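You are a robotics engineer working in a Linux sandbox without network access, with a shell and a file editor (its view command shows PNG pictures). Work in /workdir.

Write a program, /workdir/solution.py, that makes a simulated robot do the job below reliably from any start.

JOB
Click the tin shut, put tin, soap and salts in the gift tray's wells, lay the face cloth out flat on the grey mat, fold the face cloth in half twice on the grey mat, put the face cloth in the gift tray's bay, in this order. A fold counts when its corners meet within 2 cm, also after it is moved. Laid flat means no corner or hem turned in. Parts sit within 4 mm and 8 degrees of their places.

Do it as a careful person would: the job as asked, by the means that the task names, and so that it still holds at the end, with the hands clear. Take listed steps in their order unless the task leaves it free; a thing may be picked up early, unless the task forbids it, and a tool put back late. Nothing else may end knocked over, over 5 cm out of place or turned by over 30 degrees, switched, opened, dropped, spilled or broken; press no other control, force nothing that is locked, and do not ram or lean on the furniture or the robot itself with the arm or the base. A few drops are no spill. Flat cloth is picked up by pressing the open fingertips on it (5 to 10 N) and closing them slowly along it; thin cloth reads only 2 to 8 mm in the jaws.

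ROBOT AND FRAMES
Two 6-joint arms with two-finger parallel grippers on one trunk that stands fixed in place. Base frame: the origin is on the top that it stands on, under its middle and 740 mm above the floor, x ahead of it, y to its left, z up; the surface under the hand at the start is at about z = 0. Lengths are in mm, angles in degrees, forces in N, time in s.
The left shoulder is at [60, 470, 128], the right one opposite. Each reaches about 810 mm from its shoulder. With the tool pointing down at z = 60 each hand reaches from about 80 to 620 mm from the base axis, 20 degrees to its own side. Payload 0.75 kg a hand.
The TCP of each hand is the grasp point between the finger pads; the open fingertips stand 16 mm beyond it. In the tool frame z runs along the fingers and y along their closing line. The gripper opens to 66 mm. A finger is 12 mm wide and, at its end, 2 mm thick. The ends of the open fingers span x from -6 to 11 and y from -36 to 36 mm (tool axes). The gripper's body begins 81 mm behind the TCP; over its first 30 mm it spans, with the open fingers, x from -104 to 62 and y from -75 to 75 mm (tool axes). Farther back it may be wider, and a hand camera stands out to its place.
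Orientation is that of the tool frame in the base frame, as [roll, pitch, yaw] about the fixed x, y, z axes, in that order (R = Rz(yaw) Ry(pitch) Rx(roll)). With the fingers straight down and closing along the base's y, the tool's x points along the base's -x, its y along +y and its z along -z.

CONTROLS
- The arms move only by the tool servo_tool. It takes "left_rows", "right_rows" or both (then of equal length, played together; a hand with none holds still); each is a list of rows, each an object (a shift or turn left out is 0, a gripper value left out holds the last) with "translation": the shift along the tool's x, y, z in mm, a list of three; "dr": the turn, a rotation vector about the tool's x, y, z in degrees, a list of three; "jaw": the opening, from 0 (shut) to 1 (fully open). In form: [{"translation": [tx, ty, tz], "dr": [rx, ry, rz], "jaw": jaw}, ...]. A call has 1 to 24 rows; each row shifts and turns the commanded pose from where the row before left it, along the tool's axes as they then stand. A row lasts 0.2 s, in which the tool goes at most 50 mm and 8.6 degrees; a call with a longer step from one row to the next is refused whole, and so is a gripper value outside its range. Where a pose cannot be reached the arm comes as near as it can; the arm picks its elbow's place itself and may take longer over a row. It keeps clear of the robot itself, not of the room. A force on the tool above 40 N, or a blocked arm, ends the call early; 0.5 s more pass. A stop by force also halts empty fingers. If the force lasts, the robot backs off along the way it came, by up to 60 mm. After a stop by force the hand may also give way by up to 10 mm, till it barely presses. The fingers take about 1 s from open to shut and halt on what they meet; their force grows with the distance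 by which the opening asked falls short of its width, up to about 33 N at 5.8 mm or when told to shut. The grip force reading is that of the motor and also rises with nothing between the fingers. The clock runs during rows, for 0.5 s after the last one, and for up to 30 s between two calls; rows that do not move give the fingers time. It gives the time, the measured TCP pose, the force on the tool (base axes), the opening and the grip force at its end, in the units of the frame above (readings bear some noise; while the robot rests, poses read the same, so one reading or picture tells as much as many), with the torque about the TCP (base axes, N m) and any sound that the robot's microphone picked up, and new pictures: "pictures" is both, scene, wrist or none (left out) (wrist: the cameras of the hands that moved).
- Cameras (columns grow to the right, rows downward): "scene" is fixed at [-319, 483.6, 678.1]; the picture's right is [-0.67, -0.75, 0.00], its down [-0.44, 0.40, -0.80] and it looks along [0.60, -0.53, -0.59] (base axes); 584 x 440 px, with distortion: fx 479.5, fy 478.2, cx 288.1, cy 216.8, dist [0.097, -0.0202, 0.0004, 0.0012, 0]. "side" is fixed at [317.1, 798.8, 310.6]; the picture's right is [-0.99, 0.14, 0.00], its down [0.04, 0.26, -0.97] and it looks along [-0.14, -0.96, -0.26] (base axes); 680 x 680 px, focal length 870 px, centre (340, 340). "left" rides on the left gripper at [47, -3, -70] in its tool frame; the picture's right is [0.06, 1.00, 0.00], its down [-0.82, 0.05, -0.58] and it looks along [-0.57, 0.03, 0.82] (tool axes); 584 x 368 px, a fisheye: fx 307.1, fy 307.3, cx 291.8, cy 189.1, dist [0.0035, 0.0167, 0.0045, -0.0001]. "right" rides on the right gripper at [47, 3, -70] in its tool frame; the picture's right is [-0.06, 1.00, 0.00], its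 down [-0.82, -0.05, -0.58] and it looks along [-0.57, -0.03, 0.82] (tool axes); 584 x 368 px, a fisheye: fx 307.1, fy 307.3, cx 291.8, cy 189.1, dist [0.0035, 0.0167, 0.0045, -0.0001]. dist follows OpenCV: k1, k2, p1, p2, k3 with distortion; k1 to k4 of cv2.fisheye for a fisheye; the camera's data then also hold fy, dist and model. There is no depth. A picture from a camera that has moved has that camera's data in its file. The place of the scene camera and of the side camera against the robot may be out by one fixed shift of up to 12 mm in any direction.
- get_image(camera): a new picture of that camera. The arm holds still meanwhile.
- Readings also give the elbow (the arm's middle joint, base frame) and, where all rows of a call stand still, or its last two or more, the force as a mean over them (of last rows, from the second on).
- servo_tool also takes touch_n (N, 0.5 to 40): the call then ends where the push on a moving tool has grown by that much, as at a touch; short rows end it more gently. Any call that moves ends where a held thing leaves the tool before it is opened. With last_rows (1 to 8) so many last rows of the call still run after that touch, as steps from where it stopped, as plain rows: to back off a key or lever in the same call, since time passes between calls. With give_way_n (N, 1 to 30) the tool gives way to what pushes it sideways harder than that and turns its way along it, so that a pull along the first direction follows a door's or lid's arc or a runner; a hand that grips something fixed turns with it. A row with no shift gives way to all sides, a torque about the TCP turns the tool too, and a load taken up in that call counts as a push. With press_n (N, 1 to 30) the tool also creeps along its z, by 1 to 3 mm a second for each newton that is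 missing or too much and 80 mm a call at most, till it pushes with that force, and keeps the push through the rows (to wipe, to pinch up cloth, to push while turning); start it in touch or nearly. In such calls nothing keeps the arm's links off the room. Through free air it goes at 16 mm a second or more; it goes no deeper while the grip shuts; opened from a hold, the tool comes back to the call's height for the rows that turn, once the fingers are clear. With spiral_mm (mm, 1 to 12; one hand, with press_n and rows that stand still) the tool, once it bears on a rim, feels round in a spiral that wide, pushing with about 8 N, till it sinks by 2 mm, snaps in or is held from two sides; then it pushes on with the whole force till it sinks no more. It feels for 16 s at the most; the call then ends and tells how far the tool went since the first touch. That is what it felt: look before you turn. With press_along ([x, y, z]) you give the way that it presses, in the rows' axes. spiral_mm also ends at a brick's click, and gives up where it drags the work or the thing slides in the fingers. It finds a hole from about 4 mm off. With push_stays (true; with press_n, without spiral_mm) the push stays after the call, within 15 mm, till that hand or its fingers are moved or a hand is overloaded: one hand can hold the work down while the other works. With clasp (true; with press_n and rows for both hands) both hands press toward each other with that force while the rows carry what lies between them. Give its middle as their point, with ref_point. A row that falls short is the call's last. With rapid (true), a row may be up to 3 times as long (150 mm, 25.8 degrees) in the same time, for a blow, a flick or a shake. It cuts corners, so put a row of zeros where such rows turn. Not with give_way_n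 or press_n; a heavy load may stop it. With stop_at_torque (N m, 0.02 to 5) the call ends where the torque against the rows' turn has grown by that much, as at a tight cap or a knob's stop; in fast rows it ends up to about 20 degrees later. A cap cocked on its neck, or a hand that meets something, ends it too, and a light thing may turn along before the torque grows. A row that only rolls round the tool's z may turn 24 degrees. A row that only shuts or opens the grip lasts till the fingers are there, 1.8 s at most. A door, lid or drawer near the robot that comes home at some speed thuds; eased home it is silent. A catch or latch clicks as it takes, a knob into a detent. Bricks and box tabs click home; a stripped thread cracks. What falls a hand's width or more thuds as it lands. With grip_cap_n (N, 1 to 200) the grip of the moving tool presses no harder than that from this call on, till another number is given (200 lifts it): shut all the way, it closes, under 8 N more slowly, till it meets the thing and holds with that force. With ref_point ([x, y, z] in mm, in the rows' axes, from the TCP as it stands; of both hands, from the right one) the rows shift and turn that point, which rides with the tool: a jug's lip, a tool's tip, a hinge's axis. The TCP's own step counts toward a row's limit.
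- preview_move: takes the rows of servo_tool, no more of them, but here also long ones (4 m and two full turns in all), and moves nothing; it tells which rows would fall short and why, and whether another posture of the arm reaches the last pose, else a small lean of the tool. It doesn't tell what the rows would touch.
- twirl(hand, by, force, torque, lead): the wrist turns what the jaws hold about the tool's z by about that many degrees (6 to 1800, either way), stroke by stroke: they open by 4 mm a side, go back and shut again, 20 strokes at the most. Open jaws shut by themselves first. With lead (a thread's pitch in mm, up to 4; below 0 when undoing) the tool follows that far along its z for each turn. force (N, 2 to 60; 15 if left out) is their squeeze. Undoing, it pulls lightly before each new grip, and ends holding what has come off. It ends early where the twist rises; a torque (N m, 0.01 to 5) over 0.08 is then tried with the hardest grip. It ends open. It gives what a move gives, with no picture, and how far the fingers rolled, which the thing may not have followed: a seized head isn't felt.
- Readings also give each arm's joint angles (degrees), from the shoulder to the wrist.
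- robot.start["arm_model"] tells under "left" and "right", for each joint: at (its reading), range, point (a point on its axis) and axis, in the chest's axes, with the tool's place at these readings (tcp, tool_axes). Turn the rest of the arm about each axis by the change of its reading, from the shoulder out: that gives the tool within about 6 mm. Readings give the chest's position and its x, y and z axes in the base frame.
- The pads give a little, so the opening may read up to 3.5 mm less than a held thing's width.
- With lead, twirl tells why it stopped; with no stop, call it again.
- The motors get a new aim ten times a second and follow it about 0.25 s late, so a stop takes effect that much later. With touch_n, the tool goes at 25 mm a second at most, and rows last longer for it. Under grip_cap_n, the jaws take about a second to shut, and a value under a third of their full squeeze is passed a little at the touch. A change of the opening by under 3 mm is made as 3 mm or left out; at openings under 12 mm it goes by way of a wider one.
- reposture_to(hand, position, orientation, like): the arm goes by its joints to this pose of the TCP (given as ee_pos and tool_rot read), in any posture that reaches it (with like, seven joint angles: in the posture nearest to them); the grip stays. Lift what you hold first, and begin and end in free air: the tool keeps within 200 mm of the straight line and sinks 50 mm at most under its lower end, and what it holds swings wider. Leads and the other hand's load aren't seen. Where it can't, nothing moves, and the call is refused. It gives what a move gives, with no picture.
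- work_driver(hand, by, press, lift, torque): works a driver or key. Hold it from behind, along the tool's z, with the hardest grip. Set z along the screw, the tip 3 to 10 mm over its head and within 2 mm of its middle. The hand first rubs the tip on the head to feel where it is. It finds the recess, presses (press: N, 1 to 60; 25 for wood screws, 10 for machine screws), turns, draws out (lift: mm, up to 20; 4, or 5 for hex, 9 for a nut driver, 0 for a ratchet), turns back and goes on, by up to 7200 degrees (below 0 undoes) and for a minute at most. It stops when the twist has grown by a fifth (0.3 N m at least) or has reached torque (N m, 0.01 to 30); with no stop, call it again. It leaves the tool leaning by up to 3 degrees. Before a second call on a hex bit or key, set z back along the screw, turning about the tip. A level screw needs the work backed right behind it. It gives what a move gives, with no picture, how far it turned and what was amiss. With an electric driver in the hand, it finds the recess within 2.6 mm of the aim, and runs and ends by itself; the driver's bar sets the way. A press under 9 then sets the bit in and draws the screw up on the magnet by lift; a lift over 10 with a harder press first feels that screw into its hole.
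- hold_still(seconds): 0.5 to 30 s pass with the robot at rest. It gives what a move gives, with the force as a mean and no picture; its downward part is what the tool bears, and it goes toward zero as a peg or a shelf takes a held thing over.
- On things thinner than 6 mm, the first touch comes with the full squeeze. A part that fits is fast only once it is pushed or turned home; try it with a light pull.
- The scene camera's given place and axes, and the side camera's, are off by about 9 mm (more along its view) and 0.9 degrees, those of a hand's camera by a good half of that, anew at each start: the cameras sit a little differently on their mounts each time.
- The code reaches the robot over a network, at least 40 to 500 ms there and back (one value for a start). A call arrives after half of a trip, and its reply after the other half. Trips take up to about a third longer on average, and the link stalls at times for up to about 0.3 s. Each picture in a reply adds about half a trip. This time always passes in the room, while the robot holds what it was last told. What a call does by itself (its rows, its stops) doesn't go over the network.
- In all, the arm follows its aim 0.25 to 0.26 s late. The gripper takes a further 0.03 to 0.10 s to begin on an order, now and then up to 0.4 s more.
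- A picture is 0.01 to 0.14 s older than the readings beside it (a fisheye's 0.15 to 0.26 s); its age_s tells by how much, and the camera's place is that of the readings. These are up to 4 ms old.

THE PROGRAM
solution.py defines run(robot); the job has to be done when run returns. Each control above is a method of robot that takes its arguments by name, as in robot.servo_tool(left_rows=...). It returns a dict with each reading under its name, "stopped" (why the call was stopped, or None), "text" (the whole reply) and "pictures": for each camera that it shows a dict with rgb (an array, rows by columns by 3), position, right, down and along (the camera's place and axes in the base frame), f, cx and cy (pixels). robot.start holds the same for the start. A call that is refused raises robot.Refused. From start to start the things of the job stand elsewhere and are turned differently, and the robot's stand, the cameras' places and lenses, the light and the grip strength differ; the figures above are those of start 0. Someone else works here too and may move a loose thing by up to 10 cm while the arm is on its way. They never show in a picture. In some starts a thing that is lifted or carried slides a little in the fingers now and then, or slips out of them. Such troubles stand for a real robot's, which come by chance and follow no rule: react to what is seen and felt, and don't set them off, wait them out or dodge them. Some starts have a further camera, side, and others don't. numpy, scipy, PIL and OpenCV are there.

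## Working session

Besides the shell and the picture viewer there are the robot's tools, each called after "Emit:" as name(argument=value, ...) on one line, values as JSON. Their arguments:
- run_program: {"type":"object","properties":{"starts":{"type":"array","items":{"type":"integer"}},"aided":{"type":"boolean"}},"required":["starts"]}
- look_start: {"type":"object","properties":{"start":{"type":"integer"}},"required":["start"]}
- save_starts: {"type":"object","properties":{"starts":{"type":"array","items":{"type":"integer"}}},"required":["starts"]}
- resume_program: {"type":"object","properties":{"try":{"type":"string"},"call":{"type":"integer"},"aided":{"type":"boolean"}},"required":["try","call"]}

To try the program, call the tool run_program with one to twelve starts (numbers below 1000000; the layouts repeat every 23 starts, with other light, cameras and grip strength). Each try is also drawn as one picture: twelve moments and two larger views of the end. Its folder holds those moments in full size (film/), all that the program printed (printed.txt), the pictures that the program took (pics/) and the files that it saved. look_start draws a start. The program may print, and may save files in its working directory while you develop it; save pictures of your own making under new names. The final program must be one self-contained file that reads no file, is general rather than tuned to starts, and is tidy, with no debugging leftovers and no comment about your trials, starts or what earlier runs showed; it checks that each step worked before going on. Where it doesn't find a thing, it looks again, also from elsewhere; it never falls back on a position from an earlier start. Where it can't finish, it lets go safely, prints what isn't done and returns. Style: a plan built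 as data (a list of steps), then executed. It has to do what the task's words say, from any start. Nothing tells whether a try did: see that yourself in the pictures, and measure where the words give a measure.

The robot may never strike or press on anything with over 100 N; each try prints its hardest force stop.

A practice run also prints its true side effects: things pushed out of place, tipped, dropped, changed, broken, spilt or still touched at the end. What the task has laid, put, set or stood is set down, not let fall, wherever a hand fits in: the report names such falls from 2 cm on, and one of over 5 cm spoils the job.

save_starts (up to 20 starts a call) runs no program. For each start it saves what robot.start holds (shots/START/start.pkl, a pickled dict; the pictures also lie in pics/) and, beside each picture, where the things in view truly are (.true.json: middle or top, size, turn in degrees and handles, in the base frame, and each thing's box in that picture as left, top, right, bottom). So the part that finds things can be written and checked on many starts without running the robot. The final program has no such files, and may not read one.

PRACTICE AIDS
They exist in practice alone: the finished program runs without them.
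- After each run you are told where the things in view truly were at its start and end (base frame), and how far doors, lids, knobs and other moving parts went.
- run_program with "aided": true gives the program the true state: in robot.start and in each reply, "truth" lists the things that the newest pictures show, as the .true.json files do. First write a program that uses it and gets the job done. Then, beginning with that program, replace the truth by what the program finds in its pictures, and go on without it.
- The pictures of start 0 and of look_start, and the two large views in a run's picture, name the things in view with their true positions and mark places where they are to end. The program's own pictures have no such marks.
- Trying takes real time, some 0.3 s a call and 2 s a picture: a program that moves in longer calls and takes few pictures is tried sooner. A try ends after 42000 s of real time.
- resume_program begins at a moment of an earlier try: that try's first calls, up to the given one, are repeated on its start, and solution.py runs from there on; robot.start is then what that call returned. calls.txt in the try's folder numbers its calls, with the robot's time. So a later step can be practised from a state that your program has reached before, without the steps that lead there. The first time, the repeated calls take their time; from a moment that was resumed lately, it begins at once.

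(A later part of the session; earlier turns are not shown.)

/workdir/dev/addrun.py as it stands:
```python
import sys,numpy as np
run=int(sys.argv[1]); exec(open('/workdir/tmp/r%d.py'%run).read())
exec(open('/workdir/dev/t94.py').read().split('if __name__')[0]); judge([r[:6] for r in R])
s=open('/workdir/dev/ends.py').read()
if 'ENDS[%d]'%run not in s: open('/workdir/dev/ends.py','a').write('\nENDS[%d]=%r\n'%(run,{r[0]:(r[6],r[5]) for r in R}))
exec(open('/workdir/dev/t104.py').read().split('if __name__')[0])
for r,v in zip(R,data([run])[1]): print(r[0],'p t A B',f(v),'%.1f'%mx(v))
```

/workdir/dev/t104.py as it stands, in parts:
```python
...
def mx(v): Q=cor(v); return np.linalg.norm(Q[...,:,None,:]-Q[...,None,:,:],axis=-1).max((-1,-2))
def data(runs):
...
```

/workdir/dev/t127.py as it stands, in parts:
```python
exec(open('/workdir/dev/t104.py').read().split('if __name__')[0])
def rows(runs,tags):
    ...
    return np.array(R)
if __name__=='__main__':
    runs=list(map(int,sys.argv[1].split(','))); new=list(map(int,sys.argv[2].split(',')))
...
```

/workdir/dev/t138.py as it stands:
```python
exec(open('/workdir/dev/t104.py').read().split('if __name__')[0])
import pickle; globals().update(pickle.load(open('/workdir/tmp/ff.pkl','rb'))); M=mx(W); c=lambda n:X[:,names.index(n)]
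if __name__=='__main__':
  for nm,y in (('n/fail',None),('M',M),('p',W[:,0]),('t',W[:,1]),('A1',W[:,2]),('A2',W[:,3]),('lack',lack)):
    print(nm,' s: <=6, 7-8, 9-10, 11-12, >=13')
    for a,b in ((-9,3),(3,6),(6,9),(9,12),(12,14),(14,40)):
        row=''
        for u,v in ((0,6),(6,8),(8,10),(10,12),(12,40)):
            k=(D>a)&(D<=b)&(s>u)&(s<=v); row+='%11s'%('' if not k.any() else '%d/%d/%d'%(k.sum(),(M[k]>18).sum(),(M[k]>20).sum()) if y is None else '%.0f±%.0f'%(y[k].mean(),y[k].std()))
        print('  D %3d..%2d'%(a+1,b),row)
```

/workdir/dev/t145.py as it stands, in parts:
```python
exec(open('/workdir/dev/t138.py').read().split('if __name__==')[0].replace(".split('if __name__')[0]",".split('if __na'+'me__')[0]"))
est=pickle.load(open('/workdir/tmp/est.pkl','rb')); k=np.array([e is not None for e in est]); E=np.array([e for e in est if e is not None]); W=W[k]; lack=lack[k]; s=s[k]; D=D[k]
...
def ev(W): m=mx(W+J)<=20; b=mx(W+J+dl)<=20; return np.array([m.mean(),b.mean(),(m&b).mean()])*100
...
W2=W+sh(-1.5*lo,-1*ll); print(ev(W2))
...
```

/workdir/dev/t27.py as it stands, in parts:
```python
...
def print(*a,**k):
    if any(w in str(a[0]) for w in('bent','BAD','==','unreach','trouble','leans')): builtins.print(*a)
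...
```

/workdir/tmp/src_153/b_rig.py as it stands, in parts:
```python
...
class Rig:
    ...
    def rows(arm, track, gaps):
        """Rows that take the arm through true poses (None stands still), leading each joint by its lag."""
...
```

Emit:
run_program(starts=[813,814,815,816,817,818,819,820,821,822,823,824])

```text
start 813: the program ran to its end; ended at 596 s after 220 calls; force stops 0; side effects: none; picture: runs/153_start813/film.png
truly, at the start (base frame, mm): scrub tin middle [213.0, 35.0, 23.0], turned 41.0 degrees; soap bar middle [349.0, 29.0, 20.0], turned 33.0 degrees; bath salt tube middle [287.0, 102.0, 37.0], turned 41.0 degrees; tin lid middle [279.0, -37.0, 12.0], turned 41.0 degrees; face cloth middle [294.0, -451.0, 21.0], its own corners [[263.0, -521.0, 5.0], [346.0, -465.0, 3.0], [330.0, -313.0, 3.0], [199.0, -499.0, 6.0]], 34% lying open; grey mat top [185.0, -160.0, 0.0], turned 90.0 degrees; gift tray's bay top [286.0, 28.0, 6.0], turned 41.0 degrees; gift tray middle [259.0, 59.0, 12.0], turned 41.0 degrees; cotton bud pot middle [675.0, -430.0, 48.0], turned -75.0 degrees; jar candle middle [665.0, -550.0, 45.0], turned -100.0 degrees
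truly, at the end (base frame, mm): scrub tin middle [144.0, 105.0, 29.0], turned 32.0 degrees; soap bar middle [204.0, 152.0, 28.0], turned 39.0 degrees; bath salt tube middle [256.0, 196.0, 37.0], turned 32.0 degrees; tin lid middle [144.0, 105.0, 44.0], turned 33.0 degrees; face cloth middle [285.0, 14.0, 18.0], its own corners [[201.0, 37.0, 31.0], [195.0, 48.0, 22.0], [198.0, 52.0, 17.0], [195.0, 38.0, 11.0]], 27% lying open; grey mat top [185.0, -160.0, 0.0], turned 90.0 degrees; gift tray's bay top [290.0, 34.0, 6.0], turned 39.0 degrees; gift tray middle [264.0, 66.0, 12.0], turned 39.0 degrees; cotton bud pot middle [675.0, -430.0, 48.0], turned -75.0 degrees

start 814: the program ran to its end; ended at 512 s after 181 calls; force stops 0; side effects: none; picture: runs/153_start814/film.png
truly, at the start (base frame, mm): scrub tin middle [299.0, 244.0, 23.0], turned -136.0 degrees; soap bar middle [163.0, 243.0, 20.0], turned -144.0 degrees; bath salt tube middle [229.0, 173.0, 37.0], turned -136.0 degrees; tin lid middle [230.0, 312.0, 12.0], turned -136.0 degrees; face cloth middle [305.0, -537.0, 21.0], its own corners [[285.0, -610.0, 7.0], [361.0, -547.0, 3.0], [327.0, -397.0, 3.0], [213.0, -598.0, 4.0]], 34% lying open; grey mat top [185.0, -210.0, 0.0], turned 90.0 degrees; gift tray's bay top [226.0, 247.0, 6.0], turned -136.0 degrees; gift tray middle [255.0, 218.0, 12.0], turned -136.0 degrees; cotton bud pot middle [675.0, -480.0, 48.0], turned -75.0 degrees
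truly, at the end (base frame, mm): scrub tin middle [377.0, 190.0, 29.0], turned -142.0 degrees; soap bar middle [323.0, 137.0, 28.0], turned -136.0 degrees; bath salt tube middle [274.0, 89.0, 37.0], turned -136.0 degrees; tin lid middle [377.0, 190.0, 44.0], turned -135.0 degrees; face cloth middle [224.0, 247.0, 18.0], its own corners [[235.0, 333.0, 30.0], [250.0, 339.0, 22.0], [249.0, 339.0, 15.0], [237.0, 337.0, 10.0]], 27% lying open; grey mat top [185.0, -210.0, 0.0], turned 90.0 degrees; gift tray's bay top [226.0, 247.0, 6.0], turned -136.0 degrees; gift tray middle [255.0, 218.0, 12.0], turned -136.0 degrees; cotton bud pot middle [675.0, -480.0, 48.0], turned -75.0 degrees

start 815: the program ran to its end; ended at 539 s after 196 calls; force stops 0; side effects: none; picture: runs/153_start815/film.png
truly, at the start (base frame, mm): scrub tin middle [221.0, 225.0, 23.0], turned -9.0 degrees; soap bar middle [304.0, 118.0, 20.0], turned -17.0 degrees; bath salt tube middle [321.0, 212.0, 37.0], turned -9.0 degrees; tin lid middle [209.0, 129.0, 12.0], turned -9.0 degrees; face cloth middle [302.0, -391.0, 21.0], its own corners [[282.0, -464.0, 8.0], [356.0, -397.0, 3.0], [315.0, -250.0, 3.0], [216.0, -455.0, 5.0]], 33% lying open; grey mat top [185.0, -110.0, 0.0], turned 90.0 degrees; gift tray's bay top [263.0, 165.0, 6.0], turned -9.0 degrees; gift tray middle [269.0, 206.0, 12.0], turned -9.0 degrees; cotton bud pot middle [675.0, -380.0, 48.0], turned -75.0 degrees
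truly, at the end (base frame, mm): scrub tin middle [219.0, 321.0, 29.0], turned -12.0 degrees; soap bar middle [291.0, 310.0, 28.0], turned -8.0 degrees; bath salt tube middle [360.0, 300.0, 37.0], turned -8.0 degrees; tin lid middle [219.0, 321.0, 44.0], turned -8.0 degrees; face cloth middle [251.0, 167.0, 18.0], its own corners [[210.0, 243.0, 30.0], [212.0, 257.0, 21.0], [220.0, 256.0, 16.0], [214.0, 250.0, 10.0]], 27% lying open; grey mat top [185.0, -110.0, 0.0], turned 90.0 degrees; gift tray's bay top [263.0, 166.0, 6.0], turned -9.0 degrees; gift tray middle [269.0, 206.0, 12.0], turned -9.0 degrees; cotton bud pot middle [675.0, -380.0, 48.0], turned -75.0 degrees

start 816: the program ran to its end; ended at 494 s after 193 calls; force stops 0; side effects: none; picture: runs/153_start816/film.png
truly, at the start (base frame, mm): scrub tin middle [231.0, 211.0, 23.0], turned -39.0 degrees; soap bar middle [249.0, 76.0, 20.0], turned -47.0 degrees; bath salt tube middle [311.0, 150.0, 37.0], turned -39.0 degrees; tin lid middle [172.0, 134.0, 12.0], turned -39.0 degrees; face cloth middle [285.0, -480.0, 23.0], its own corners [[284.0, -554.0, 6.0], [335.0, -471.0, 3.0], [251.0, -342.0, 3.0], [225.0, -564.0, 4.0]], 31% lying open; grey mat top [185.0, -210.0, 0.0], turned 90.0 degrees; gift tray's bay top [237.0, 138.0, 6.0], turned -39.0 degrees; gift tray middle [263.0, 170.0, 12.0], turned -39.0 degrees; cotton bud pot middle [675.0, -480.0, 48.0], turned -75.0 degrees
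truly, at the end (base frame, mm): scrub tin middle [277.0, 295.0, 29.0], turned -43.0 degrees; soap bar middle [334.0, 249.0, 28.0], turned -39.0 degrees; bath salt tube middle [388.0, 206.0, 37.0], turned -44.0 degrees; tin lid middle [277.0, 295.0, 44.0], turned -39.0 degrees; face cloth middle [229.0, 146.0, 18.0], its own corners [[237.0, 231.0, 29.0], [247.0, 240.0, 21.0], [246.0, 239.0, 15.0], [233.0, 236.0, 9.0]], 27% lying open; grey mat top [185.0, -210.0, 0.0], turned 90.0 degrees; gift tray's bay top [237.0, 138.0, 6.0], turned -39.0 degrees; gift tray middle [263.0, 170.0, 12.0], turned -39.0 degrees

start 817: the program ran to its end; ended at 510 s after 205 calls; force stops 0; side effects: none; picture: runs/153_start817/film.png
truly, at the start (base frame, mm): scrub tin middle [222.0, 262.0, 23.0], turned -76.0 degrees; soap bar middle [156.0, 144.0, 20.0], turned -84.0 degrees; bath salt tube middle [249.0, 166.0, 37.0], turned -76.0 degrees; tin lid middle [129.0, 236.0, 12.0], turned -76.0 degrees; face cloth middle [309.0, -542.0, 23.0], its own corners [[299.0, -617.0, 5.0], [358.0, -537.0, 3.0], [291.0, -402.0, 3.0], [230.0, -619.0, 4.0]], 32% lying open; grey mat top [185.0, -210.0, 0.0], turned 90.0 degrees; gift tray's bay top [183.0, 201.0, 6.0], turned -76.0 degrees; gift tray middle [223.0, 211.0, 12.0], turned -76.0 degrees; cotton bud pot middle [675.0, -480.0, 48.0], turned -75.0 degrees; jar candle middle [665.0, -600.0, 45.0], turned -100.0 degrees
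truly, at the end (base frame, mm): scrub tin middle [308.0, 303.0, 29.0], turned -77.0 degrees; soap bar middle [326.0, 232.0, 28.0], turned -76.0 degrees; bath salt tube middle [345.0, 165.0, 37.0], turned -73.0 degrees; tin lid middle [308.0, 303.0, 44.0], turned -74.0 degrees; face cloth middle [180.0, 193.0, 18.0], its own corners [[105.0, 252.0, 23.0], [112.0, 269.0, 19.0], [124.0, 256.0, 14.0], [127.0, 251.0, 9.0]], 27% lying open; grey mat top [185.0, -210.0, 0.0], turned 90.0 degrees; gift tray's bay top [183.0, 201.0, 6.0], turned -75.0 degrees; gift tray middle [223.0, 211.0, 12.0], turned -75.0 degrees; cotton bud pot middle [675.0, -480.0, 48.0], turned -75.0 degrees

start 818: the program ran to its end; ended at 494 s after 191 calls; force stops 0; side effects: none; picture: runs/153_start818/film.png
truly, at the start (base frame, mm): scrub tin middle [195.0, 181.0, 23.0], turned 40.0 degrees; soap bar middle [330.0, 170.0, 20.0], turned 32.0 degrees; bath salt tube middle [271.0, 246.0, 37.0], turned 40.0 degrees; tin lid middle [258.0, 107.0, 12.0], turned 40.0 degrees; face cloth middle [306.0, -482.0, 23.0], its own corners [[293.0, -555.0, 7.0], [358.0, -481.0, 3.0], [296.0, -343.0, 3.0], [228.0, -554.0, 4.0]], 32% lying open; grey mat top [185.0, -210.0, 0.0], turned 90.0 degrees; gift tray's bay top [267.0, 171.0, 6.0], turned 40.0 degrees; gift tray middle [241.0, 203.0, 12.0], turned 40.0 degrees
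truly, at the end (base frame, mm): scrub tin middle [122.0, 243.0, 29.0], turned 35.0 degrees; soap bar middle [179.0, 289.0, 28.0], turned 40.0 degrees; bath salt tube middle [231.0, 333.0, 37.0], turned 38.0 degrees; tin lid middle [122.0, 243.0, 44.0], turned 39.0 degrees; face cloth middle [262.0, 167.0, 18.0], its own corners [[177.0, 187.0, 29.0], [166.0, 188.0, 19.0], [174.0, 197.0, 15.0], [174.0, 184.0, 9.0]], 27% lying open; grey mat top [185.0, -210.0, 0.0], turned 90.0 degrees; gift tray's bay top [267.0, 171.0, 6.0], turned 40.0 degrees; gift tray middle [241.0, 203.0, 12.0], turned 40.0 degrees; cotton bud pot middle [675.0, -480.0, 48.0], turned -75.0 degrees

start 819: the program ran to its end; ended at 600 s after 235 calls; force stops 0; side effects: none; picture: runs/153_start819/film.png
truly, at the start (base frame, mm): scrub tin middle [348.0, 163.0, 23.0], turned 146.0 degrees; soap bar middle [318.0, 296.0, 20.0], turned 138.0 degrees; bath salt tube middle [264.0, 217.0, 37.0], turned 146.0 degrees; tin lid middle [400.0, 245.0, 12.0], turned 146.0 degrees; face cloth middle [316.0, -392.0, 22.0], its own corners [[303.0, -464.0, 8.0], [368.0, -389.0, 3.0], [295.0, -251.0, 3.0], [242.0, -471.0, 4.0]], 33% lying open; grey mat top [185.0, -110.0, 0.0], turned 90.0 degrees; gift tray's bay top [336.0, 235.0, 6.0], turned 146.0 degrees; gift tray middle [313.0, 201.0, 12.0], turned 146.0 degrees
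truly, at the end (base frame, mm): scrub tin middle [306.0, 76.0, 29.0], turned 144.0 degrees; soap bar middle [244.0, 120.0, 28.0], turned 145.0 degrees; bath salt tube middle [188.0, 158.0, 37.0], turned 150.0 degrees; tin lid middle [306.0, 76.0, 44.0], turned 146.0 degrees; face cloth middle [326.0, 234.0, 18.0], its own corners [[334.0, 309.0, 31.0], [335.0, 330.0, 22.0], [332.0, 333.0, 17.0], [325.0, 328.0, 10.0]], 27% lying open; grey mat top [185.0, -110.0, 0.0], turned 90.0 degrees; gift tray's bay top [335.0, 235.0, 6.0], turned 145.0 degrees; gift tray middle [311.0, 201.0, 12.0], turned 145.0 degrees; cotton bud pot middle [675.0, -380.0, 48.0], turned -75.0 degrees; jar candle middle [665.0, -500.0, 45.0], turned -100.0 degrees

start 820: the program ran to its end; ended at 569 s after 215 calls; force stops 0; side effects: none; picture: runs/153_start820/film.png
truly, at the start (base frame, mm): scrub tin middle [225.0, 52.0, 23.0], turned 45.0 degrees; soap bar middle [361.0, 55.0, 20.0], turned 37.0 degrees; bath salt tube middle [295.0, 124.0, 37.0], turned 45.0 degrees; tin lid middle [295.0, -15.0, 12.0], turned 45.0 degrees; face cloth middle [323.0, -411.0, 21.0], its own corners [[309.0, -487.0, 7.0], [379.0, -418.0, 3.0], [335.0, -269.0, 3.0], [246.0, -479.0, 4.0]], 34% lying open; grey mat top [185.0, -110.0, 0.0], turned 90.0 degrees; gift tray's bay top [298.0, 50.0, 6.0], turned 45.0 degrees; gift tray middle [269.0, 79.0, 12.0], turned 45.0 degrees; cotton bud pot middle [675.0, -380.0, 48.0], turned -75.0 degrees; jar candle middle [665.0, -500.0, 45.0], turned -100.0 degrees
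truly, at the end (base frame, mm): scrub tin middle [150.0, 113.0, 29.0], turned 37.0 degrees; soap bar middle [206.0, 164.0, 28.0], turned 43.0 degrees; bath salt tube middle [255.0, 211.0, 37.0], turned 47.0 degrees; tin lid middle [150.0, 113.0, 44.0], turned 38.0 degrees; face cloth middle [293.0, 55.0, 18.0], its own corners [[309.0, 143.0, 30.0], [319.0, 153.0, 18.0], [328.0, 143.0, 14.0], [312.0, 139.0, 9.0]], 28% lying open; grey mat top [185.0, -110.0, 0.0], turned 90.0 degrees; gift tray's bay top [299.0, 51.0, 6.0], turned 43.0 degrees; gift tray middle [271.0, 81.0, 12.0], turned 43.0 degrees; cotton bud pot middle [675.0, -380.0, 48.0], turned -75.0 degrees; jar candle middle [665.0, -500.0, 45.0], turned -100.0 degrees

start 821: the program ran to its end; ended at 576 s after 219 calls; force stops 0; side effects: none; picture: runs/153_start821/film.png
truly, at the start (base frame, mm): scrub tin middle [281.0, 268.0, 23.0], turned -102.0 degrees; soap bar middle [169.0, 190.0, 20.0], turned -110.0 degrees; bath salt tube middle [263.0, 169.0, 37.0], turned -102.0 degrees; tin lid middle [185.0, 285.0, 12.0], turned -102.0 degrees; face cloth middle [328.0, -442.0, 23.0], its own corners [[316.0, -513.0, 3.0], [379.0, -440.0, 3.0], [316.0, -302.0, 3.0], [243.0, -512.0, 4.0]], 32% lying open; grey mat top [185.0, -110.0, 0.0], turned 90.0 degrees; gift tray's bay top [219.0, 229.0, 6.0], turned -102.0 degrees; gift tray middle [259.0, 221.0, 12.0], turned -102.0 degrees; cotton bud pot middle [675.0, -380.0, 48.0], turned -75.0 degrees
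truly, at the end (base frame, mm): scrub tin middle [377.0, 266.0, 29.0], turned -105.0 degrees; soap bar middle [360.0, 195.0, 28.0], turned -102.0 degrees; bath salt tube middle [347.0, 126.0, 37.0], turned -100.0 degrees; tin lid middle [377.0, 266.0, 44.0], turned -102.0 degrees; face cloth middle [208.0, 230.0, 18.0], its own corners [[170.0, 310.0, 28.0], [177.0, 321.0, 22.0], [174.0, 317.0, 15.0], [169.0, 312.0, 10.0]], 27% lying open; grey mat top [185.0, -110.0, 0.0], turned 90.0 degrees; gift tray's bay top [219.0, 229.0, 6.0], turned -102.0 degrees; gift tray middle [259.0, 221.0, 12.0], turned -102.0 degrees; cotton bud pot middle [675.0, -380.0, 48.0], turned -75.0 degrees

start 822: the program ran to its end; ended at 740 s after 268 calls; force stops 1, the hardest at 48 N; side effects: none; picture: runs/153_start822/film.png
truly, at the start (base frame, mm): scrub tin middle [308.0, 34.0, 23.0], turned 135.0 degrees; soap bar middle [306.0, 170.0, 20.0], turned 127.0 degrees; bath salt tube middle [236.0, 104.0, 37.0], turned 135.0 degrees; tin lid middle [375.0, 104.0, 12.0], turned 135.0 degrees; face cloth middle [287.0, -554.0, 23.0], its own corners [[284.0, -629.0, 5.0], [332.0, -543.0, 3.0], [251.0, -418.0, 3.0], [218.0, -635.0, 4.0]], 31% lying open; grey mat top [185.0, -210.0, 0.0], turned 90.0 degrees; gift tray's bay top [310.0, 107.0, 6.0], turned 135.0 degrees; gift tray middle [281.0, 78.0, 12.0], turned 135.0 degrees; cotton bud pot middle [675.0, -480.0, 48.0], turned -75.0 degrees; jar candle middle [665.0, -600.0, 45.0], turned -100.0 degrees
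truly, at the end (base frame, mm): scrub tin middle [271.0, -47.0, 29.0], turned 152.0 degrees; soap bar middle [212.0, 2.0, 28.0], turned 141.0 degrees; bath salt tube middle [159.0, 44.0, 37.0], turned 136.0 degrees; tin lid middle [271.0, -47.0, 44.0], turned 154.0 degrees; face cloth middle [295.0, 111.0, 18.0], its own corners [[304.0, 194.0, 30.0], [310.0, 205.0, 22.0], [310.0, 204.0, 15.0], [297.0, 206.0, 11.0]], 27% lying open; grey mat top [185.0, -210.0, 0.0], turned 90.0 degrees; gift tray's bay top [311.0, 109.0, 6.0], turned 141.0 degrees; gift tray middle [285.0, 77.0, 12.0], turned 141.0 degrees; cotton bud pot middle [675.0, -480.0, 48.0], turned -75.0 degrees

start 823: the program ran to its end; ended at 516 s after 190 calls; force stops 0; side effects: none; picture: runs/153_start823/film.png
truly, at the start (base frame, mm): scrub tin middle [299.0, 141.0, 23.0], turned 91.0 degrees; soap bar middle [391.0, 241.0, 20.0], turned 83.0 degrees; bath salt tube middle [295.0, 241.0, 37.0], turned 91.0 degrees; tin lid middle [396.0, 145.0, 12.0], turned 91.0 degrees; face cloth middle [273.0, -495.0, 21.0], its own corners [[247.0, -567.0, 7.0], [328.0, -507.0, 3.0], [301.0, -355.0, 3.0], [182.0, -551.0, 6.0]], 34% lying open; grey mat top [185.0, -160.0, 0.0], turned 90.0 degrees; gift tray's bay top [351.0, 192.0, 6.0], turned 91.0 degrees; gift tray middle [310.0, 191.0, 12.0], turned 91.0 degrees; cotton bud pot middle [675.0, -430.0, 48.0], turned -75.0 degrees; jar candle middle [665.0, -550.0, 45.0], turned -100.0 degrees
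truly, at the end (base frame, mm): scrub tin middle [206.0, 122.0, 29.0], turned 89.0 degrees; soap bar middle [204.0, 195.0, 28.0], turned 92.0 degrees; bath salt tube middle [202.0, 265.0, 37.0], turned 93.0 degrees; tin lid middle [206.0, 122.0, 44.0], turned 92.0 degrees; face cloth middle [338.0, 186.0, 18.0], its own corners [[276.0, 255.0, 26.0], [280.0, 267.0, 15.0], [300.0, 268.0, 15.0], [291.0, 262.0, 11.0]], 28% lying open; grey mat top [185.0, -160.0, 0.0], turned 90.0 degrees; gift tray's bay top [351.0, 192.0, 6.0], turned 91.0 degrees; gift tray middle [310.0, 191.0, 12.0], turned 91.0 degrees; cotton bud pot middle [675.0, -430.0, 48.0], turned -75.0 degrees

start 824: the program ran to its end; ended at 499 s after 194 calls; force stops 0; side effects: none; picture: runs/153_start824/film.png
truly, at the start (base frame, mm): scrub tin middle [145.0, 180.0, 23.0], turned 111.0 degrees; soap bar middle [197.0, 306.0, 20.0], turned 103.0 degrees; bath salt tube middle [107.0, 272.0, 37.0], turned 111.0 degrees; tin lid middle [235.0, 217.0, 12.0], turned 111.0 degrees; face cloth middle [306.0, -510.0, 22.0], its own corners [[281.0, -579.0, 7.0], [360.0, -519.0, 3.0], [319.0, -368.0, 3.0], [214.0, -569.0, 4.0]], 33% lying open; grey mat top [135.0, -160.0, 0.0], turned 90.0 degrees; gift tray's bay top [176.0, 246.0, 6.0], turned 111.0 degrees; gift tray middle [138.0, 231.0, 12.0], turned 111.0 degrees; cotton bud pot middle [625.0, -430.0, 48.0], turned -75.0 degrees
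truly, at the end (base frame, mm): scrub tin middle [64.0, 129.0, 29.0], turned 107.0 degrees; soap bar middle [36.0, 197.0, 28.0], turned 112.0 degrees; bath salt tube middle [11.0, 262.0, 37.0], turned 109.0 degrees; tin lid middle [64.0, 129.0, 44.0], turned 111.0 degrees; face cloth middle [170.0, 239.0, 18.0], its own corners [[92.0, 286.0, 24.0], [87.0, 292.0, 17.0], [98.0, 295.0, 9.0], [99.0, 268.0, 9.0]], 27% lying open; grey mat top [135.0, -160.0, 0.0], turned 90.0 degrees; gift tray's bay top [176.0, 246.0, 6.0], turned 111.0 degrees; gift tray middle [138.0, 231.0, 12.0], turned 111.0 degrees; cotton bud pot middle [625.0, -430.0, 48.0], turned -75.0 degrees; jar candle middle [615.0, -550.0, 45.0], turned -100.0 degrees
```

```bash
cd /workdir && cat > tmp/r153.py <<'E'
R=[
(813,(264,66,39),(144,105),(204,152,39),(256,196),[[201,37,31],[195,48,22],[198,52,17],[195,38,11]],(285,14)),
(814,(255,218,-136),(377,190),(323,137,-136),(274,89),[[235,333,30],[250,339,22],[249,339,15],[237,337,10]],(224,247)),
(815,(269,206,-9),(219,321),(291,310,-8),(360,300),[[210,243,30],[212,257,21],[220,256,16],[214,250,10]],(251,167)),
(816,(263,170,-39),(277,295),(334,249,-39),(388,206),[[237,231,29],[247,240,21],[246,239,15],[233,236,9]],(229,146)),
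(817,(223,211,-75),(308,303),(326,232,-76),(345,165),[[105,252,23],[112,269,19],[124,256,14],[127,251,9]],(180,193)),
(818,(241,203,40),(122,243),(179,289,40),(231,333),[[177,187,29],[166,188,19],[174,197,15],[174,184,9]],(262,167)),
(819,(311,201,145),(306,76),(244,120,145),(188,158),[[334,309,31],[335,330,22],[332,333,17],[325,328,10]],(326,234)),
(820,(271,81,43),(150,113),(206,164,43),(255,211),[[309,143,30],[319,153,18],[328,143,14],[312,139,9]],(293,55)),
(821,(259,221,-102),(377,266),(360,195,-102),(347,126),[[170,310,28],[177,321,22],[174,317,15],[169,312,10]],(208,230)),
(822,(285,77,141),(271,-47),(212,2,141),(159,44),[[304,194,30],[310,205,22],[310,204,15],[297,206,11]],(295,111)),
(823,(310,191,91),(206,122),(204,195,92),(202,265),[[276,255,26],[280,267,15],[300,268,15],[291,262,11]],(338,186)),
(824,(138,231,111),(64,129),(36,197,112),(11,262),[[92,286,24],[87,292,17],[98,295,9],[99,268,9]],(170,239)),
]
E
python3 dev/addrun.py 153; for d in runs/153_*; do echo $d $(cat $d/printed.txt | tr '\n' '|'); done; cmp solution.py tmp/final_153.py && echo same
```

```text
813 wells [1.7 1.5 0.4] soap turn 0 | corners planar 15.3 3d 20.9 to mean 8.3 outside bay -31
814 wells [1.7 0.6 0.1] soap turn 0 | corners planar 16.2 3d 21.4 to mean 8.7 outside bay -24
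815 wells [0.4 1.5 1.4] soap turn 1 | corners planar 16.4 3d 21.6 to mean 9.4 outside bay -20
816 wells [0.8 1.5 1.6] soap turn 0 | corners planar 14.6 3d 21.0 to mean 7.8 outside bay -18
817 wells [0.2 1.2 0.1] soap turn -1 | corners planar 23.4 3d 26.1 to mean 13.0 outside bay -19
818 wells [1.9 0.8 0.1] soap turn 0 | corners planar 13.0 3d 20.4 to mean 8.1 outside bay -24
819 wells [1.  1.9 0.2] soap turn 0 | corners planar 24.1 3d 29.7 to mean 16.2 outside bay -24
820 wells [0.3 2.3 1. ] soap turn 0 | corners planar 19.0 3d 24.8 to mean 11.1 outside bay -20
821 wells [1.6 3.1 1.4] soap turn 0 | corners planar 13.0 3d 18.1 to mean 7.5 outside bay -23
822 wells [0.8 3.1 1.6] soap turn 0 | corners planar 13.9 3d 23.5 to mean 9.1 outside bay -29
823 wells [0.8 1.2 0.7] soap turn 1 | corners planar 27.3 3d 29.4 to mean 14.2 outside bay -27
824 wells [1.7 2.6 2.1] soap turn 1 | corners planar 27.0 3d 28.0 to mean 18.0 outside bay -29
813 p t A B  -3   0 -13   1  11   9 15.3
814 p t A B  -2   1 -16  -3  11   5 16.2
815 p t A B  -5  -4 -14   3   8   3 16.4
816 p t A B   1   3 -13   1  12   6 14.6
817 p t A B   7 -17 -17  -7   5  -3 23.4
818 p t A B  -1  -4  -7   9  11   7 13.0
819 p t A B  -3  12 -15  15   9   1 24.1
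820 p t A B  -2  -9 -14   4  16   5 19.0
821 p t A B   2   1 -13  -2   7   3 13.0
822 p t A B  -1   6 -12   5   9  10 13.9
823 p t A B  -7 -16 -13  -2   8   8 27.3
824 p t A B   9  -7  -7   3  26   5 27.0
runs/153_start813
runs/153_start814
runs/153_start815
runs/153_start816
runs/153_start817
runs/153_start818
runs/153_start819
runs/153_start820
runs/153_start821
runs/153_start822
runs/153_start823
runs/153_start824
same
```

```bash
cd /workdir; for s in 817 819 823 824 820 816; do echo $s $(ls runs/153_start$s/pics/*.png | tail -14 | xargs -n1 basename | tr '\n' ' '); done; ls runs/153_start817; python3 dev/addrun.py 141 | tail -11; cat dev/mont.py
```

```text
817 181_right.png 190_right.png 191_right.png 193_right.png 195_right.png 208_right.png 209_right.png 215_left.png 219_right.png 220_right.png 222_right.png 223_right.png 241_left.png 242_left.png
819 205_right.png 214_right.png 215_right.png 221_right.png 223_right.png 236_right.png 237_right.png 243_left.png 246_right.png 248_right.png 266_left.png 267_left.png 269_left.png 277_left.png
823 154_right.png 163_right.png 164_right.png 167_right.png 172_right.png 181_right.png 182_right.png 195_right.png 197_right.png 203_left.png 207_right.png 208_right.png 227_left.png 228_left.png
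824 160_right.png 167_right.png 168_right.png 171_right.png 176_right.png 185_right.png 186_right.png 199_right.png 200_right.png 207_left.png 211_right.png 212_right.png 231_left.png 232_left.png
820 188_right.png 197_right.png 198_right.png 211_right.png 212_right.png 219_left.png 222_right.png 224_right.png 226_right.png 227_right.png 245_left.png 246_left.png 247_left.png 256_left.png
816 156_right.png 162_right.png 171_right.png 172_right.png 185_right.png 186_right.png 193_left.png 196_right.png 197_right.png 204_left.png 208_right.png 209_right.png 228_left.png 229_left.png
calls.txt
film
film.png
pics
printed.txt
solution.py
801 p t A B  -7  -8  -8   2   7  13 20.2
802 p t A B   4   7 -16   1  14  17 23.9
804 p t A B   3  -1 -11  12  20   1 19.6
805 p t A B  -1   4 -15  -1   7  13 15.1
806 p t A B  -1   1 -14  -3   9  10 14.3
807 p t A B  -2  -6 -18  -3  12  -1 19.0
808 p t A B  -1   2 -14  -2  11   3 14.3
809 p t A B   6   0 -15  -4  15   2 20.9
810 p t A B  -2  -9 -14   0   7  13 19.8
811 p t A B   0   1 -13  -2   7   6 13.3
812 p t A B   1  -2 -14  -1   5   5 14.1
import sys; from PIL import Image
fs=sys.argv[2:]; ims=[Image.open(f).convert('RGB') for f in fs]; w=584; h=max(round(i.height*w/i.width) for i in ims); n=2 if len(ims)<=4 else 3
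M=Image.new('RGB',(w*n,h*((len(ims)+n-1)//n)))
for k,i in enumerate(ims): M.paste(i.resize((w,round(i.height*w/i.width))),(k%n*w,k//n*h))
M.save(sys.argv[1])
```

```bash
cd /workdir && cat > dev/t148.py <<'E'
# crops of the folded cloth: after fold 2, before the scoop, in the bay
import sys,glob,cv2,numpy as np,os
run=sys.argv[1]; rows=[]
def crop(f,w=260):
    im=cv2.imread(f); h=cv2.cvtColor(im,cv2.COLOR_BGR2HSV).astype(int); m=((im[...,2].astype(int)-im[...,1]>45)&(np.abs(im[...,1].astype(int)-im[...,0])<35)).astype(np.uint8)
    n,l,st,c=cv2.connectedComponentsWithStats(m); k=1+np.argmax(st[1:,4]); x,y=c[k].astype(int); r=int(max(st[k,2:4])*0.6)
    im=np.pad(im,((300,300),(300,300),(0,0)))[300+y-r:300+y+r,300+x-r:300+x+r]; im=cv2.resize(im,(w,w),interpolation=cv2.INTER_CUBIC); cv2.putText(im,f.split('start')[1][:3]+' '+os.path.basename(f)[:5],(3,14),0,0.5,(0,0,0),1); return im
for s in sys.argv[2:]:
    P=sorted(glob.glob('/workdir/runs/%s_start%s/pics/*.png'%(run,s))); R=[p for p in P if 'right' in p]; L=[p for p in P if 'left' in p and p>R[-1]]
    n=lambda p:int(os.path.basename(p)[:3]); firsts=[p for i,p in enumerate(R) if i==0 or n(p)-n(R[i-1])>2]
    rows.append(np.hstack([crop(p,330) for p in firsts[-3:]+L[:1]]))
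cv2.imwrite('/workdir/tmp/m.png',np.vstack(rows))
E
python3 dev/t148.py 153 817 819 823 824
```

```text
(no output)
```

View /workdir/tmp/m.png

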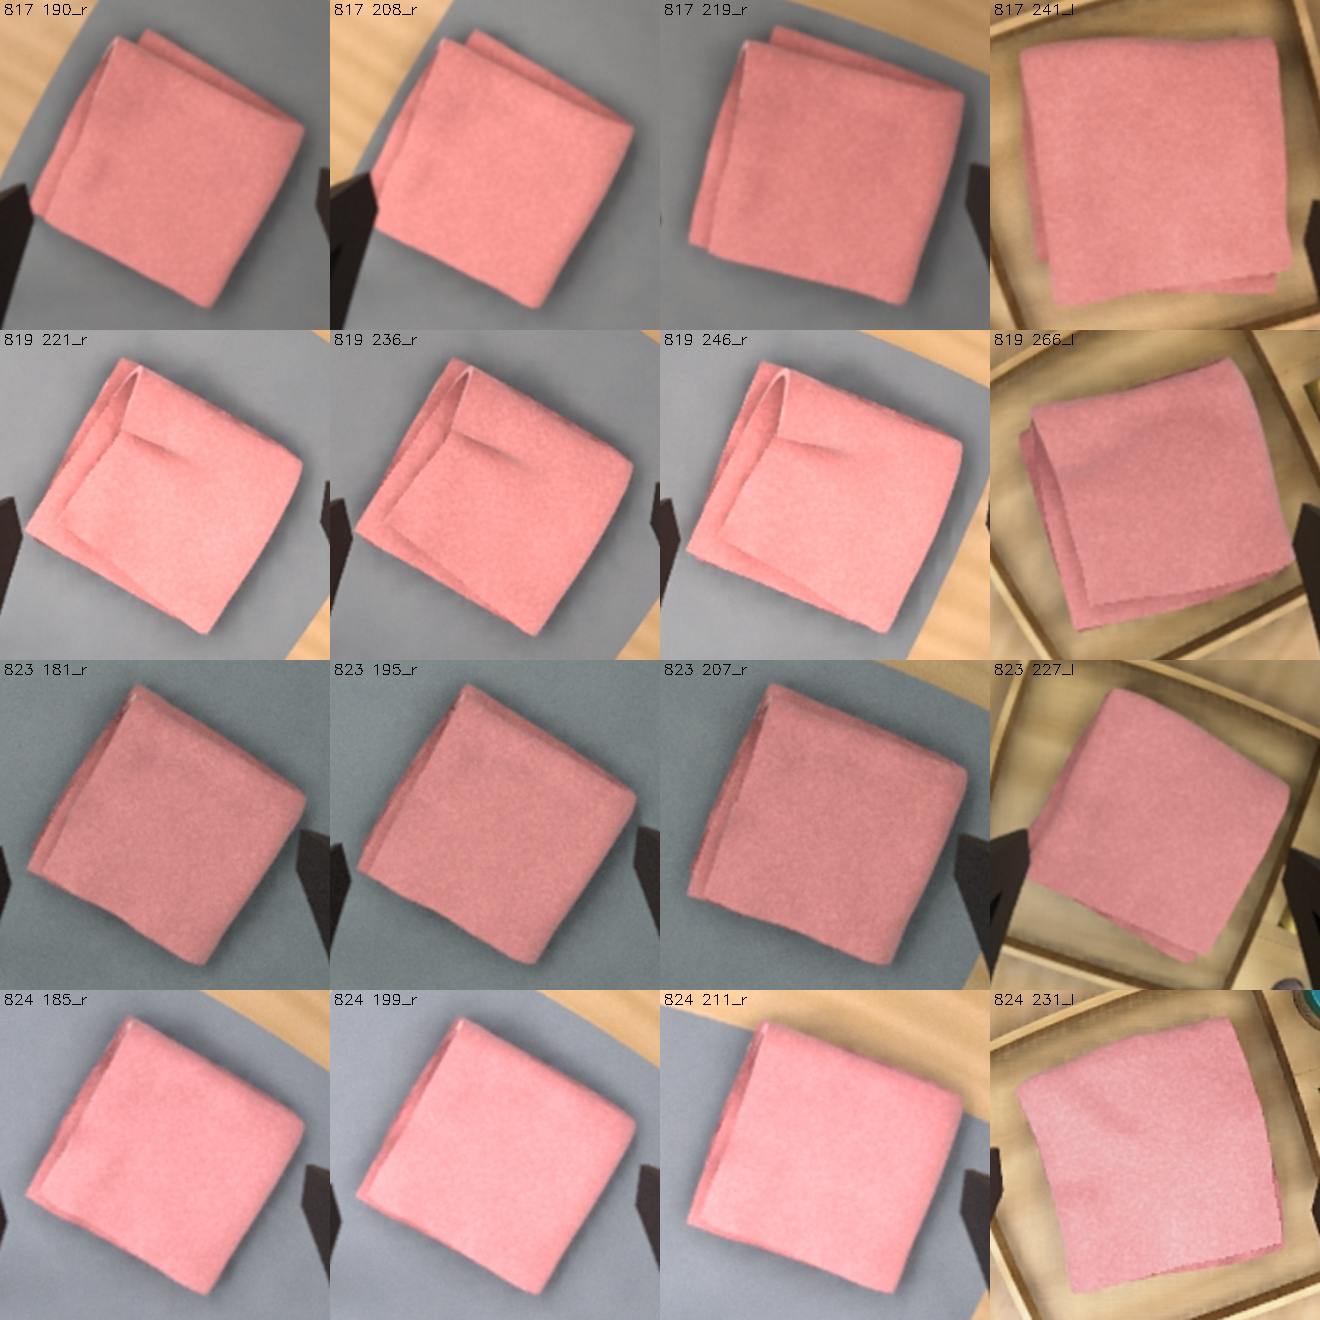

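```bash
cd /workdir && cat > dev/t149.py <<'E'
exec(open('/workdir/dev/t104.py').read().split('if __name__')[0])
np.set_printoptions(suppress=True,precision=1,linewidth=170)
for r in (74,76,80,83,84,85,94,97,104,105,126,127,140,141,153):
    M,B=data([r])
    if len(B): print(r,'n',len(B),'ok',(mx(B)<=20).sum(),'mean',B.mean(0),'sd',B.std(0),np.sort(mx(B)).round().astype(int))
exec(open('/workdir/dev/t127.py').read().split('if __name__==')[0].replace(".split('if __name__')[0]",".split('if __na'+'me__')[0]"))
for r in (94,126,127,140):
    X=rows([r],['stroked','bay']); D=X[:,1]-X[:,0]; print(r,'mat ok',(mx(X[:,0])<=20).sum(),len(X),'delta',D.mean(0),D.std(0))
    if r>100: print(np.c_[D.round(),mx(X[:,0]).round(),mx(X[:,1]).round()].astype(int))
E
python3 dev/t149.py
```

```text
74 n 12 ok 10 mean [  1.5   0.2 -10.2   6.4  11.1   2.6] sd [4.1 6.  2.8 7.4 2.8 4.2] [13 13 14 14 14 16 17 18 18 19 22 28]
76 n 12 ok 12 mean [ 0.8 -4.7 -7.8  6.5  9.8 -0.5] sd [3.5 5.1 3.8 4.2 4.6 6. ] [ 8 16 16 17 17 17 17 17 17 17 18 19]
80 n 11 ok 7 mean [ 2.1  2.1 -9.4  6.4  9.  -1.5] sd [5.7 7.5 5.3 3.5 7.5 6.5] [13 15 15 15 15 16 17 20 23 24 28]
83 n 12 ok 10 mean [ 3.7 -1.  -9.9  5.8 10.9  0.6] sd [4.5 5.5 3.7 5.2 5.5 6.2] [ 9 13 13 15 15 16 18 19 19 19 23 29]
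84 n 8 ok 4 mean [ 1.2 -5.6 -8.6  9.4 12.8 -2.9] sd [3.6 5.6 3.4 7.4 1.9 6.4] [16 16 17 18 21 22 22 23]
85 n 12 ok 11 mean [-0.5 -1.9 -8.   9.4 11.   3.5] sd [3.3 5.7 5.2 7.4 4.1 6.6] [14 15 16 16 16 17 18 18 19 19 20 31]
94 n 12 ok 10 mean [ 1.2 -3.4 -8.6  4.8 10.3  2.2] sd [4.9 5.7 4.6 5.6 2.8 5.4] [13 14 14 16 16 17 17 18 19 20 22 22]
97 n 12 ok 10 mean [ -0.3  -2.9 -12.    4.1   9.7  -1.7] sd [ 2.9  6.5  4.7  4.3  4.3 10.2] [10 13 13 13 14 15 16 17 17 17 24 35]
104 n 12 ok 9 mean [  0.4  -7.6 -10.   -1.    9.8   3.2] sd [4.9 5.  4.  5.9 2.3 7.4] [15 16 16 17 17 18 18 18 20 21 21 22]
105 n 12 ok 8 mean [ 1.9 -4.2 -8.4  6.4 10.1  0.4] sd [6.  5.7 3.8 2.  4.1 6.3] [13 14 14 14 16 16 16 17 20 21 22 27]
126 n 10 ok 9 mean [ -5.8   1.6 -14.1   0.9   6.8   4. ] sd [3.1 4.4 1.8 5.1 2.1 5.6] [16 16 17 17 18 18 18 19 19 20]
127 n 12 ok 9 mean [  1.4   1.3 -13.9   2.8  10.8   2. ] sd [6.7 5.4 2.3 5.6 3.9 6. ] [12 15 16 16 16 17 18 19 20 26 27 28]
140 n 12 ok 10 mean [ -0.6   1.1 -14.1  -1.7   7.9   7.4] sd [6.1 4.4 4.2 5.3 5.9 5.9] [13 14 15 16 16 17 17 17 17 18 27 31]
141 n 11 ok 8 mean [ -0.1  -0.9 -13.9  -0.1  10.5   7.4] sd [3.3 4.8 2.3 4.1 4.2 5.7] [13 14 14 14 15 19 20 20 20 21 24]
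153 n 12 ok 8 mean [ -0.4  -2.7 -12.6   2.2  11.    4.8] sd [4.5 8.4 3.  5.6 5.4 3.4] [13 13 14 15 15 16 16 19 23 24 27 27]
94 mat ok 12 12 delta [ 4.8 -4.4  1.8  0.6  4.6 -6.6] [3.2 3.5 2.4 4.1 1.9 5.8]
126 mat ok 10 10 delta [-1.6 -0.8 -1.8 -1.7  1.1 -4.8] [1.8 2.4 2.  2.  2.5 3.9]
[[ -4   2  -7  -2   0  -1  12  19]
 [ -2  -1   0  -1   1  -5  18  18]
 [ -2  -6  -2  -2   4 -13  14  19]
 [  0   0  -3   1   2  -4  19  20]
 [ -3   0  -2  -2   2  -5  16  17]
 [  0  -2   0  -3   1  -6  15  16]
 [  0   0  -1  -5   6  -9  15  17]
 [ -3   1  -1  -1  -3  -5  17  18]
 [  2   0   0  -4   0   2  18  18]
 [ -4  -5  -2   2  -2  -2  15  16]]
127 mat ok 10 12 delta [ 0.  -0.6 -2.3 -0.8  4.9 -6.2] [2.  2.8 1.2 2.  3.9 4.7]
[[  0  -2  -4   3  11 -15  11  18]
 [ -2  -2  -2  -2   7 -11  14  16]
 [  0   1   0  -2   0  -4  13  12]
 [  2  -2  -4  -3   5  -8  16  16]
 [  0  -2  -3  -1   8  -8  26  27]
 [  4   1  -1  -1   2  -3  23  28]
 [ -2  -3  -2  -3   0  -7  14  16]
 [  0   4  -2   3  10   0  19  26]
 [  2  -6  -4  -1   9 -12  12  20]
 [ -1   0  -1  -3   5  -2  16  17]
 [  2   4  -2   0   0   1  19  19]
 [ -4  -1  -3   1   2  -5  11  15]]
140 mat ok 10 12 delta [ 0.8 -0.3 -0.8 -3.   3.  -2.7] [4.  3.  2.  4.1 6.3 4.5]
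[[ -2   3   0  -6   1  -2  15  16]
 [ -2  -2   0  -6   6  -6  15  17]
 [  3   2   0  -8  -2  -2  16  14]
 [ -3   6  -3  -3  -1   0  12  15]
 [ -6   0  -4   0   0  -1  10  17]
 [  5  -3  -1   2  11 -12  21  31]
 [ -2   4  -3   1   2   2  12  17]
 [  9  -2   1   6  19 -11  28  27]
 [  2  -4  -4  -4   2  -2  13  13]
 [ -1  -2   2  -7   4  -2  18  18]
 [  2  -4   1  -5  -6   1  17  16]
 [  4  -2   1  -6   0   3  17  17]]
```

```bash
cd /workdir && cat > dev/t150.py <<'E'
exec(open('/workdir/dev/t145.py').read().split("print('now'")[0])
np.set_printoptions(suppress=True,precision=1,linewidth=170)
ids=[i for i,e in zip(ids,est) if e is not None]
OL=np.array([0.4,0,0,0.2,0,-1.0]); W=W+2*OL+[0.5,0,0,0,0,0]
print('now',ev(W)); print(np.percentile(W[:,1],[0,2,5,25,50,75,95,98,100]))
for th,sd in ((6,3),(4,2),(3,1)):
    e=W[:,1]+rng.normal(0,sd,len(W))-2; W2=W.copy(); W2[:,1]-=np.where(abs(e)>th,np.sign(e)*np.minimum(abs(e),10)*0.8,0); print(th,sd,ev(W2))
Q=cor(W); c0=Q[:,0,1]; W2=W.copy(); d=np.maximum(c0+rng.normal(0,2,len(W))-8,0); W2[:,1]-=d*0.7; W2[:,3]-=d*0.6; print('c0 across',ev(W2))
M=mx(W)
for i in np.argsort(-M)[:24]: print(ids[i],W[i],round(M[i]),'lack',lack[i])
print([(int(l),int(round(t))) for l,t in sorted(zip(lack,W[:,1]))[:30]])
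E
python3 dev/t150.py
```

```text
now [84.8 76.5 73.8]
[-5.8 -4.3 -2.7  0.6  3.   5.1  9.1 12.4 17.4]
6 3 [86.4 77.9 75.8]
4 2 [85.9 78.  75.5]
3 1 [86.8 78.8 76.6]
c0 across [88.9 79.1 77.4]
(83, 502) [ -4.5  17.4 -21.   17.4   9.    3. ] 31 lack 41.2
(127, 781) [ -1.4  16.4 -15.   20.4   8.    6. ] 30 lack 38.0
(140, 796) [ -9.7   6.5 -25.    9.4   9.   14. ] 27 lack 39.6
(81, 459) [ -5.    4.4 -13.   22.4   8.    2. ] 26 lack 46.3
(74, 380) [-8.9 -5.4 -3.  24.4  8.  -4. ] 25 lack 40.2
(104, 727) [ 13.6  -5.8 -15.   -0.6   5.    1. ] 24 lack 50.3
(74, 368) [ -6.    7.1 -22.    7.4   5.   10. ] 23 lack 45.1
(84, 527) [ -6.    9.9 -19.   12.4   6.    5. ] 23 lack 39.2
(84, 550) [ 0.6  6.9 -6.  21.4 10.   8. ] 22 lack 40.7
(81, 429) [ -6.    2.4 -22.    2.4   7.   10. ] 22 lack 50.6
(96, 626) [ -3.5  13.6 -16.    7.4  10.    5. ] 22 lack 35.1
(127, 782) [ 14.6   0.9 -13.    1.4   2.    0. ] 22 lack 52.1
(76, 407) [ -4.    3.4 -21.    5.4   2.    1. ] 22 lack 49.1
(83, 480) [ 15.1  -0.1 -11.    1.4   2.   -2. ] 22 lack 53.9
(81, 451) [ -0.9  11.4 -12.    9.4   9.    9. ] 21 lack 37.2
(94, 703) [  1.1  10.4 -12.   10.4   9.   10. ] 21 lack 39.5
(140, 794) [ 11.8   3.  -13.    3.4   4.    3. ] 20 lack 50.4
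(76, 413) [ -4.5   9.4 -19.    7.4   7.    5. ] 20 lack 37.6
(74, 386) [ -4.    0.1 -20.    1.4   5.    8. ] 20 lack 46.7
(94, 601) [-11.9  -1.6  -7.   14.4   8.    8. ] 20 lack 40.6
(94, 527) [-11.4  -2.1  -6.   14.4  10.    7. ] 20 lack 43.6
(127, 780) [-1.4  7.4 -8.  17.4  7.   3. ] 19 lack 42.2
(126, 761) [  3.5   7.2 -19.   -1.6   5.    4. ] 19 lack 44.4
(127, 784) [ 10.6  -1.6 -14.   -1.6   3.    2. ] 19 lack 50.0
[(35, 14), (35, 8), (36, 5), (37, 11), (37, -2), (37, 9), (37, 7), (38, 16), (38, 1), (38, 5), (39, 10), (39, 10), (39, 6), (40, -5), (40, -2), (40, 7), (41, 17), (42, 7), (43, -2), (43, -2), (43, 1), (43, 4), (44, -2), (44, 7), (44, 1), (45, 7), (45, 7), (45, 1), (45, 3), (45, 3)]
```

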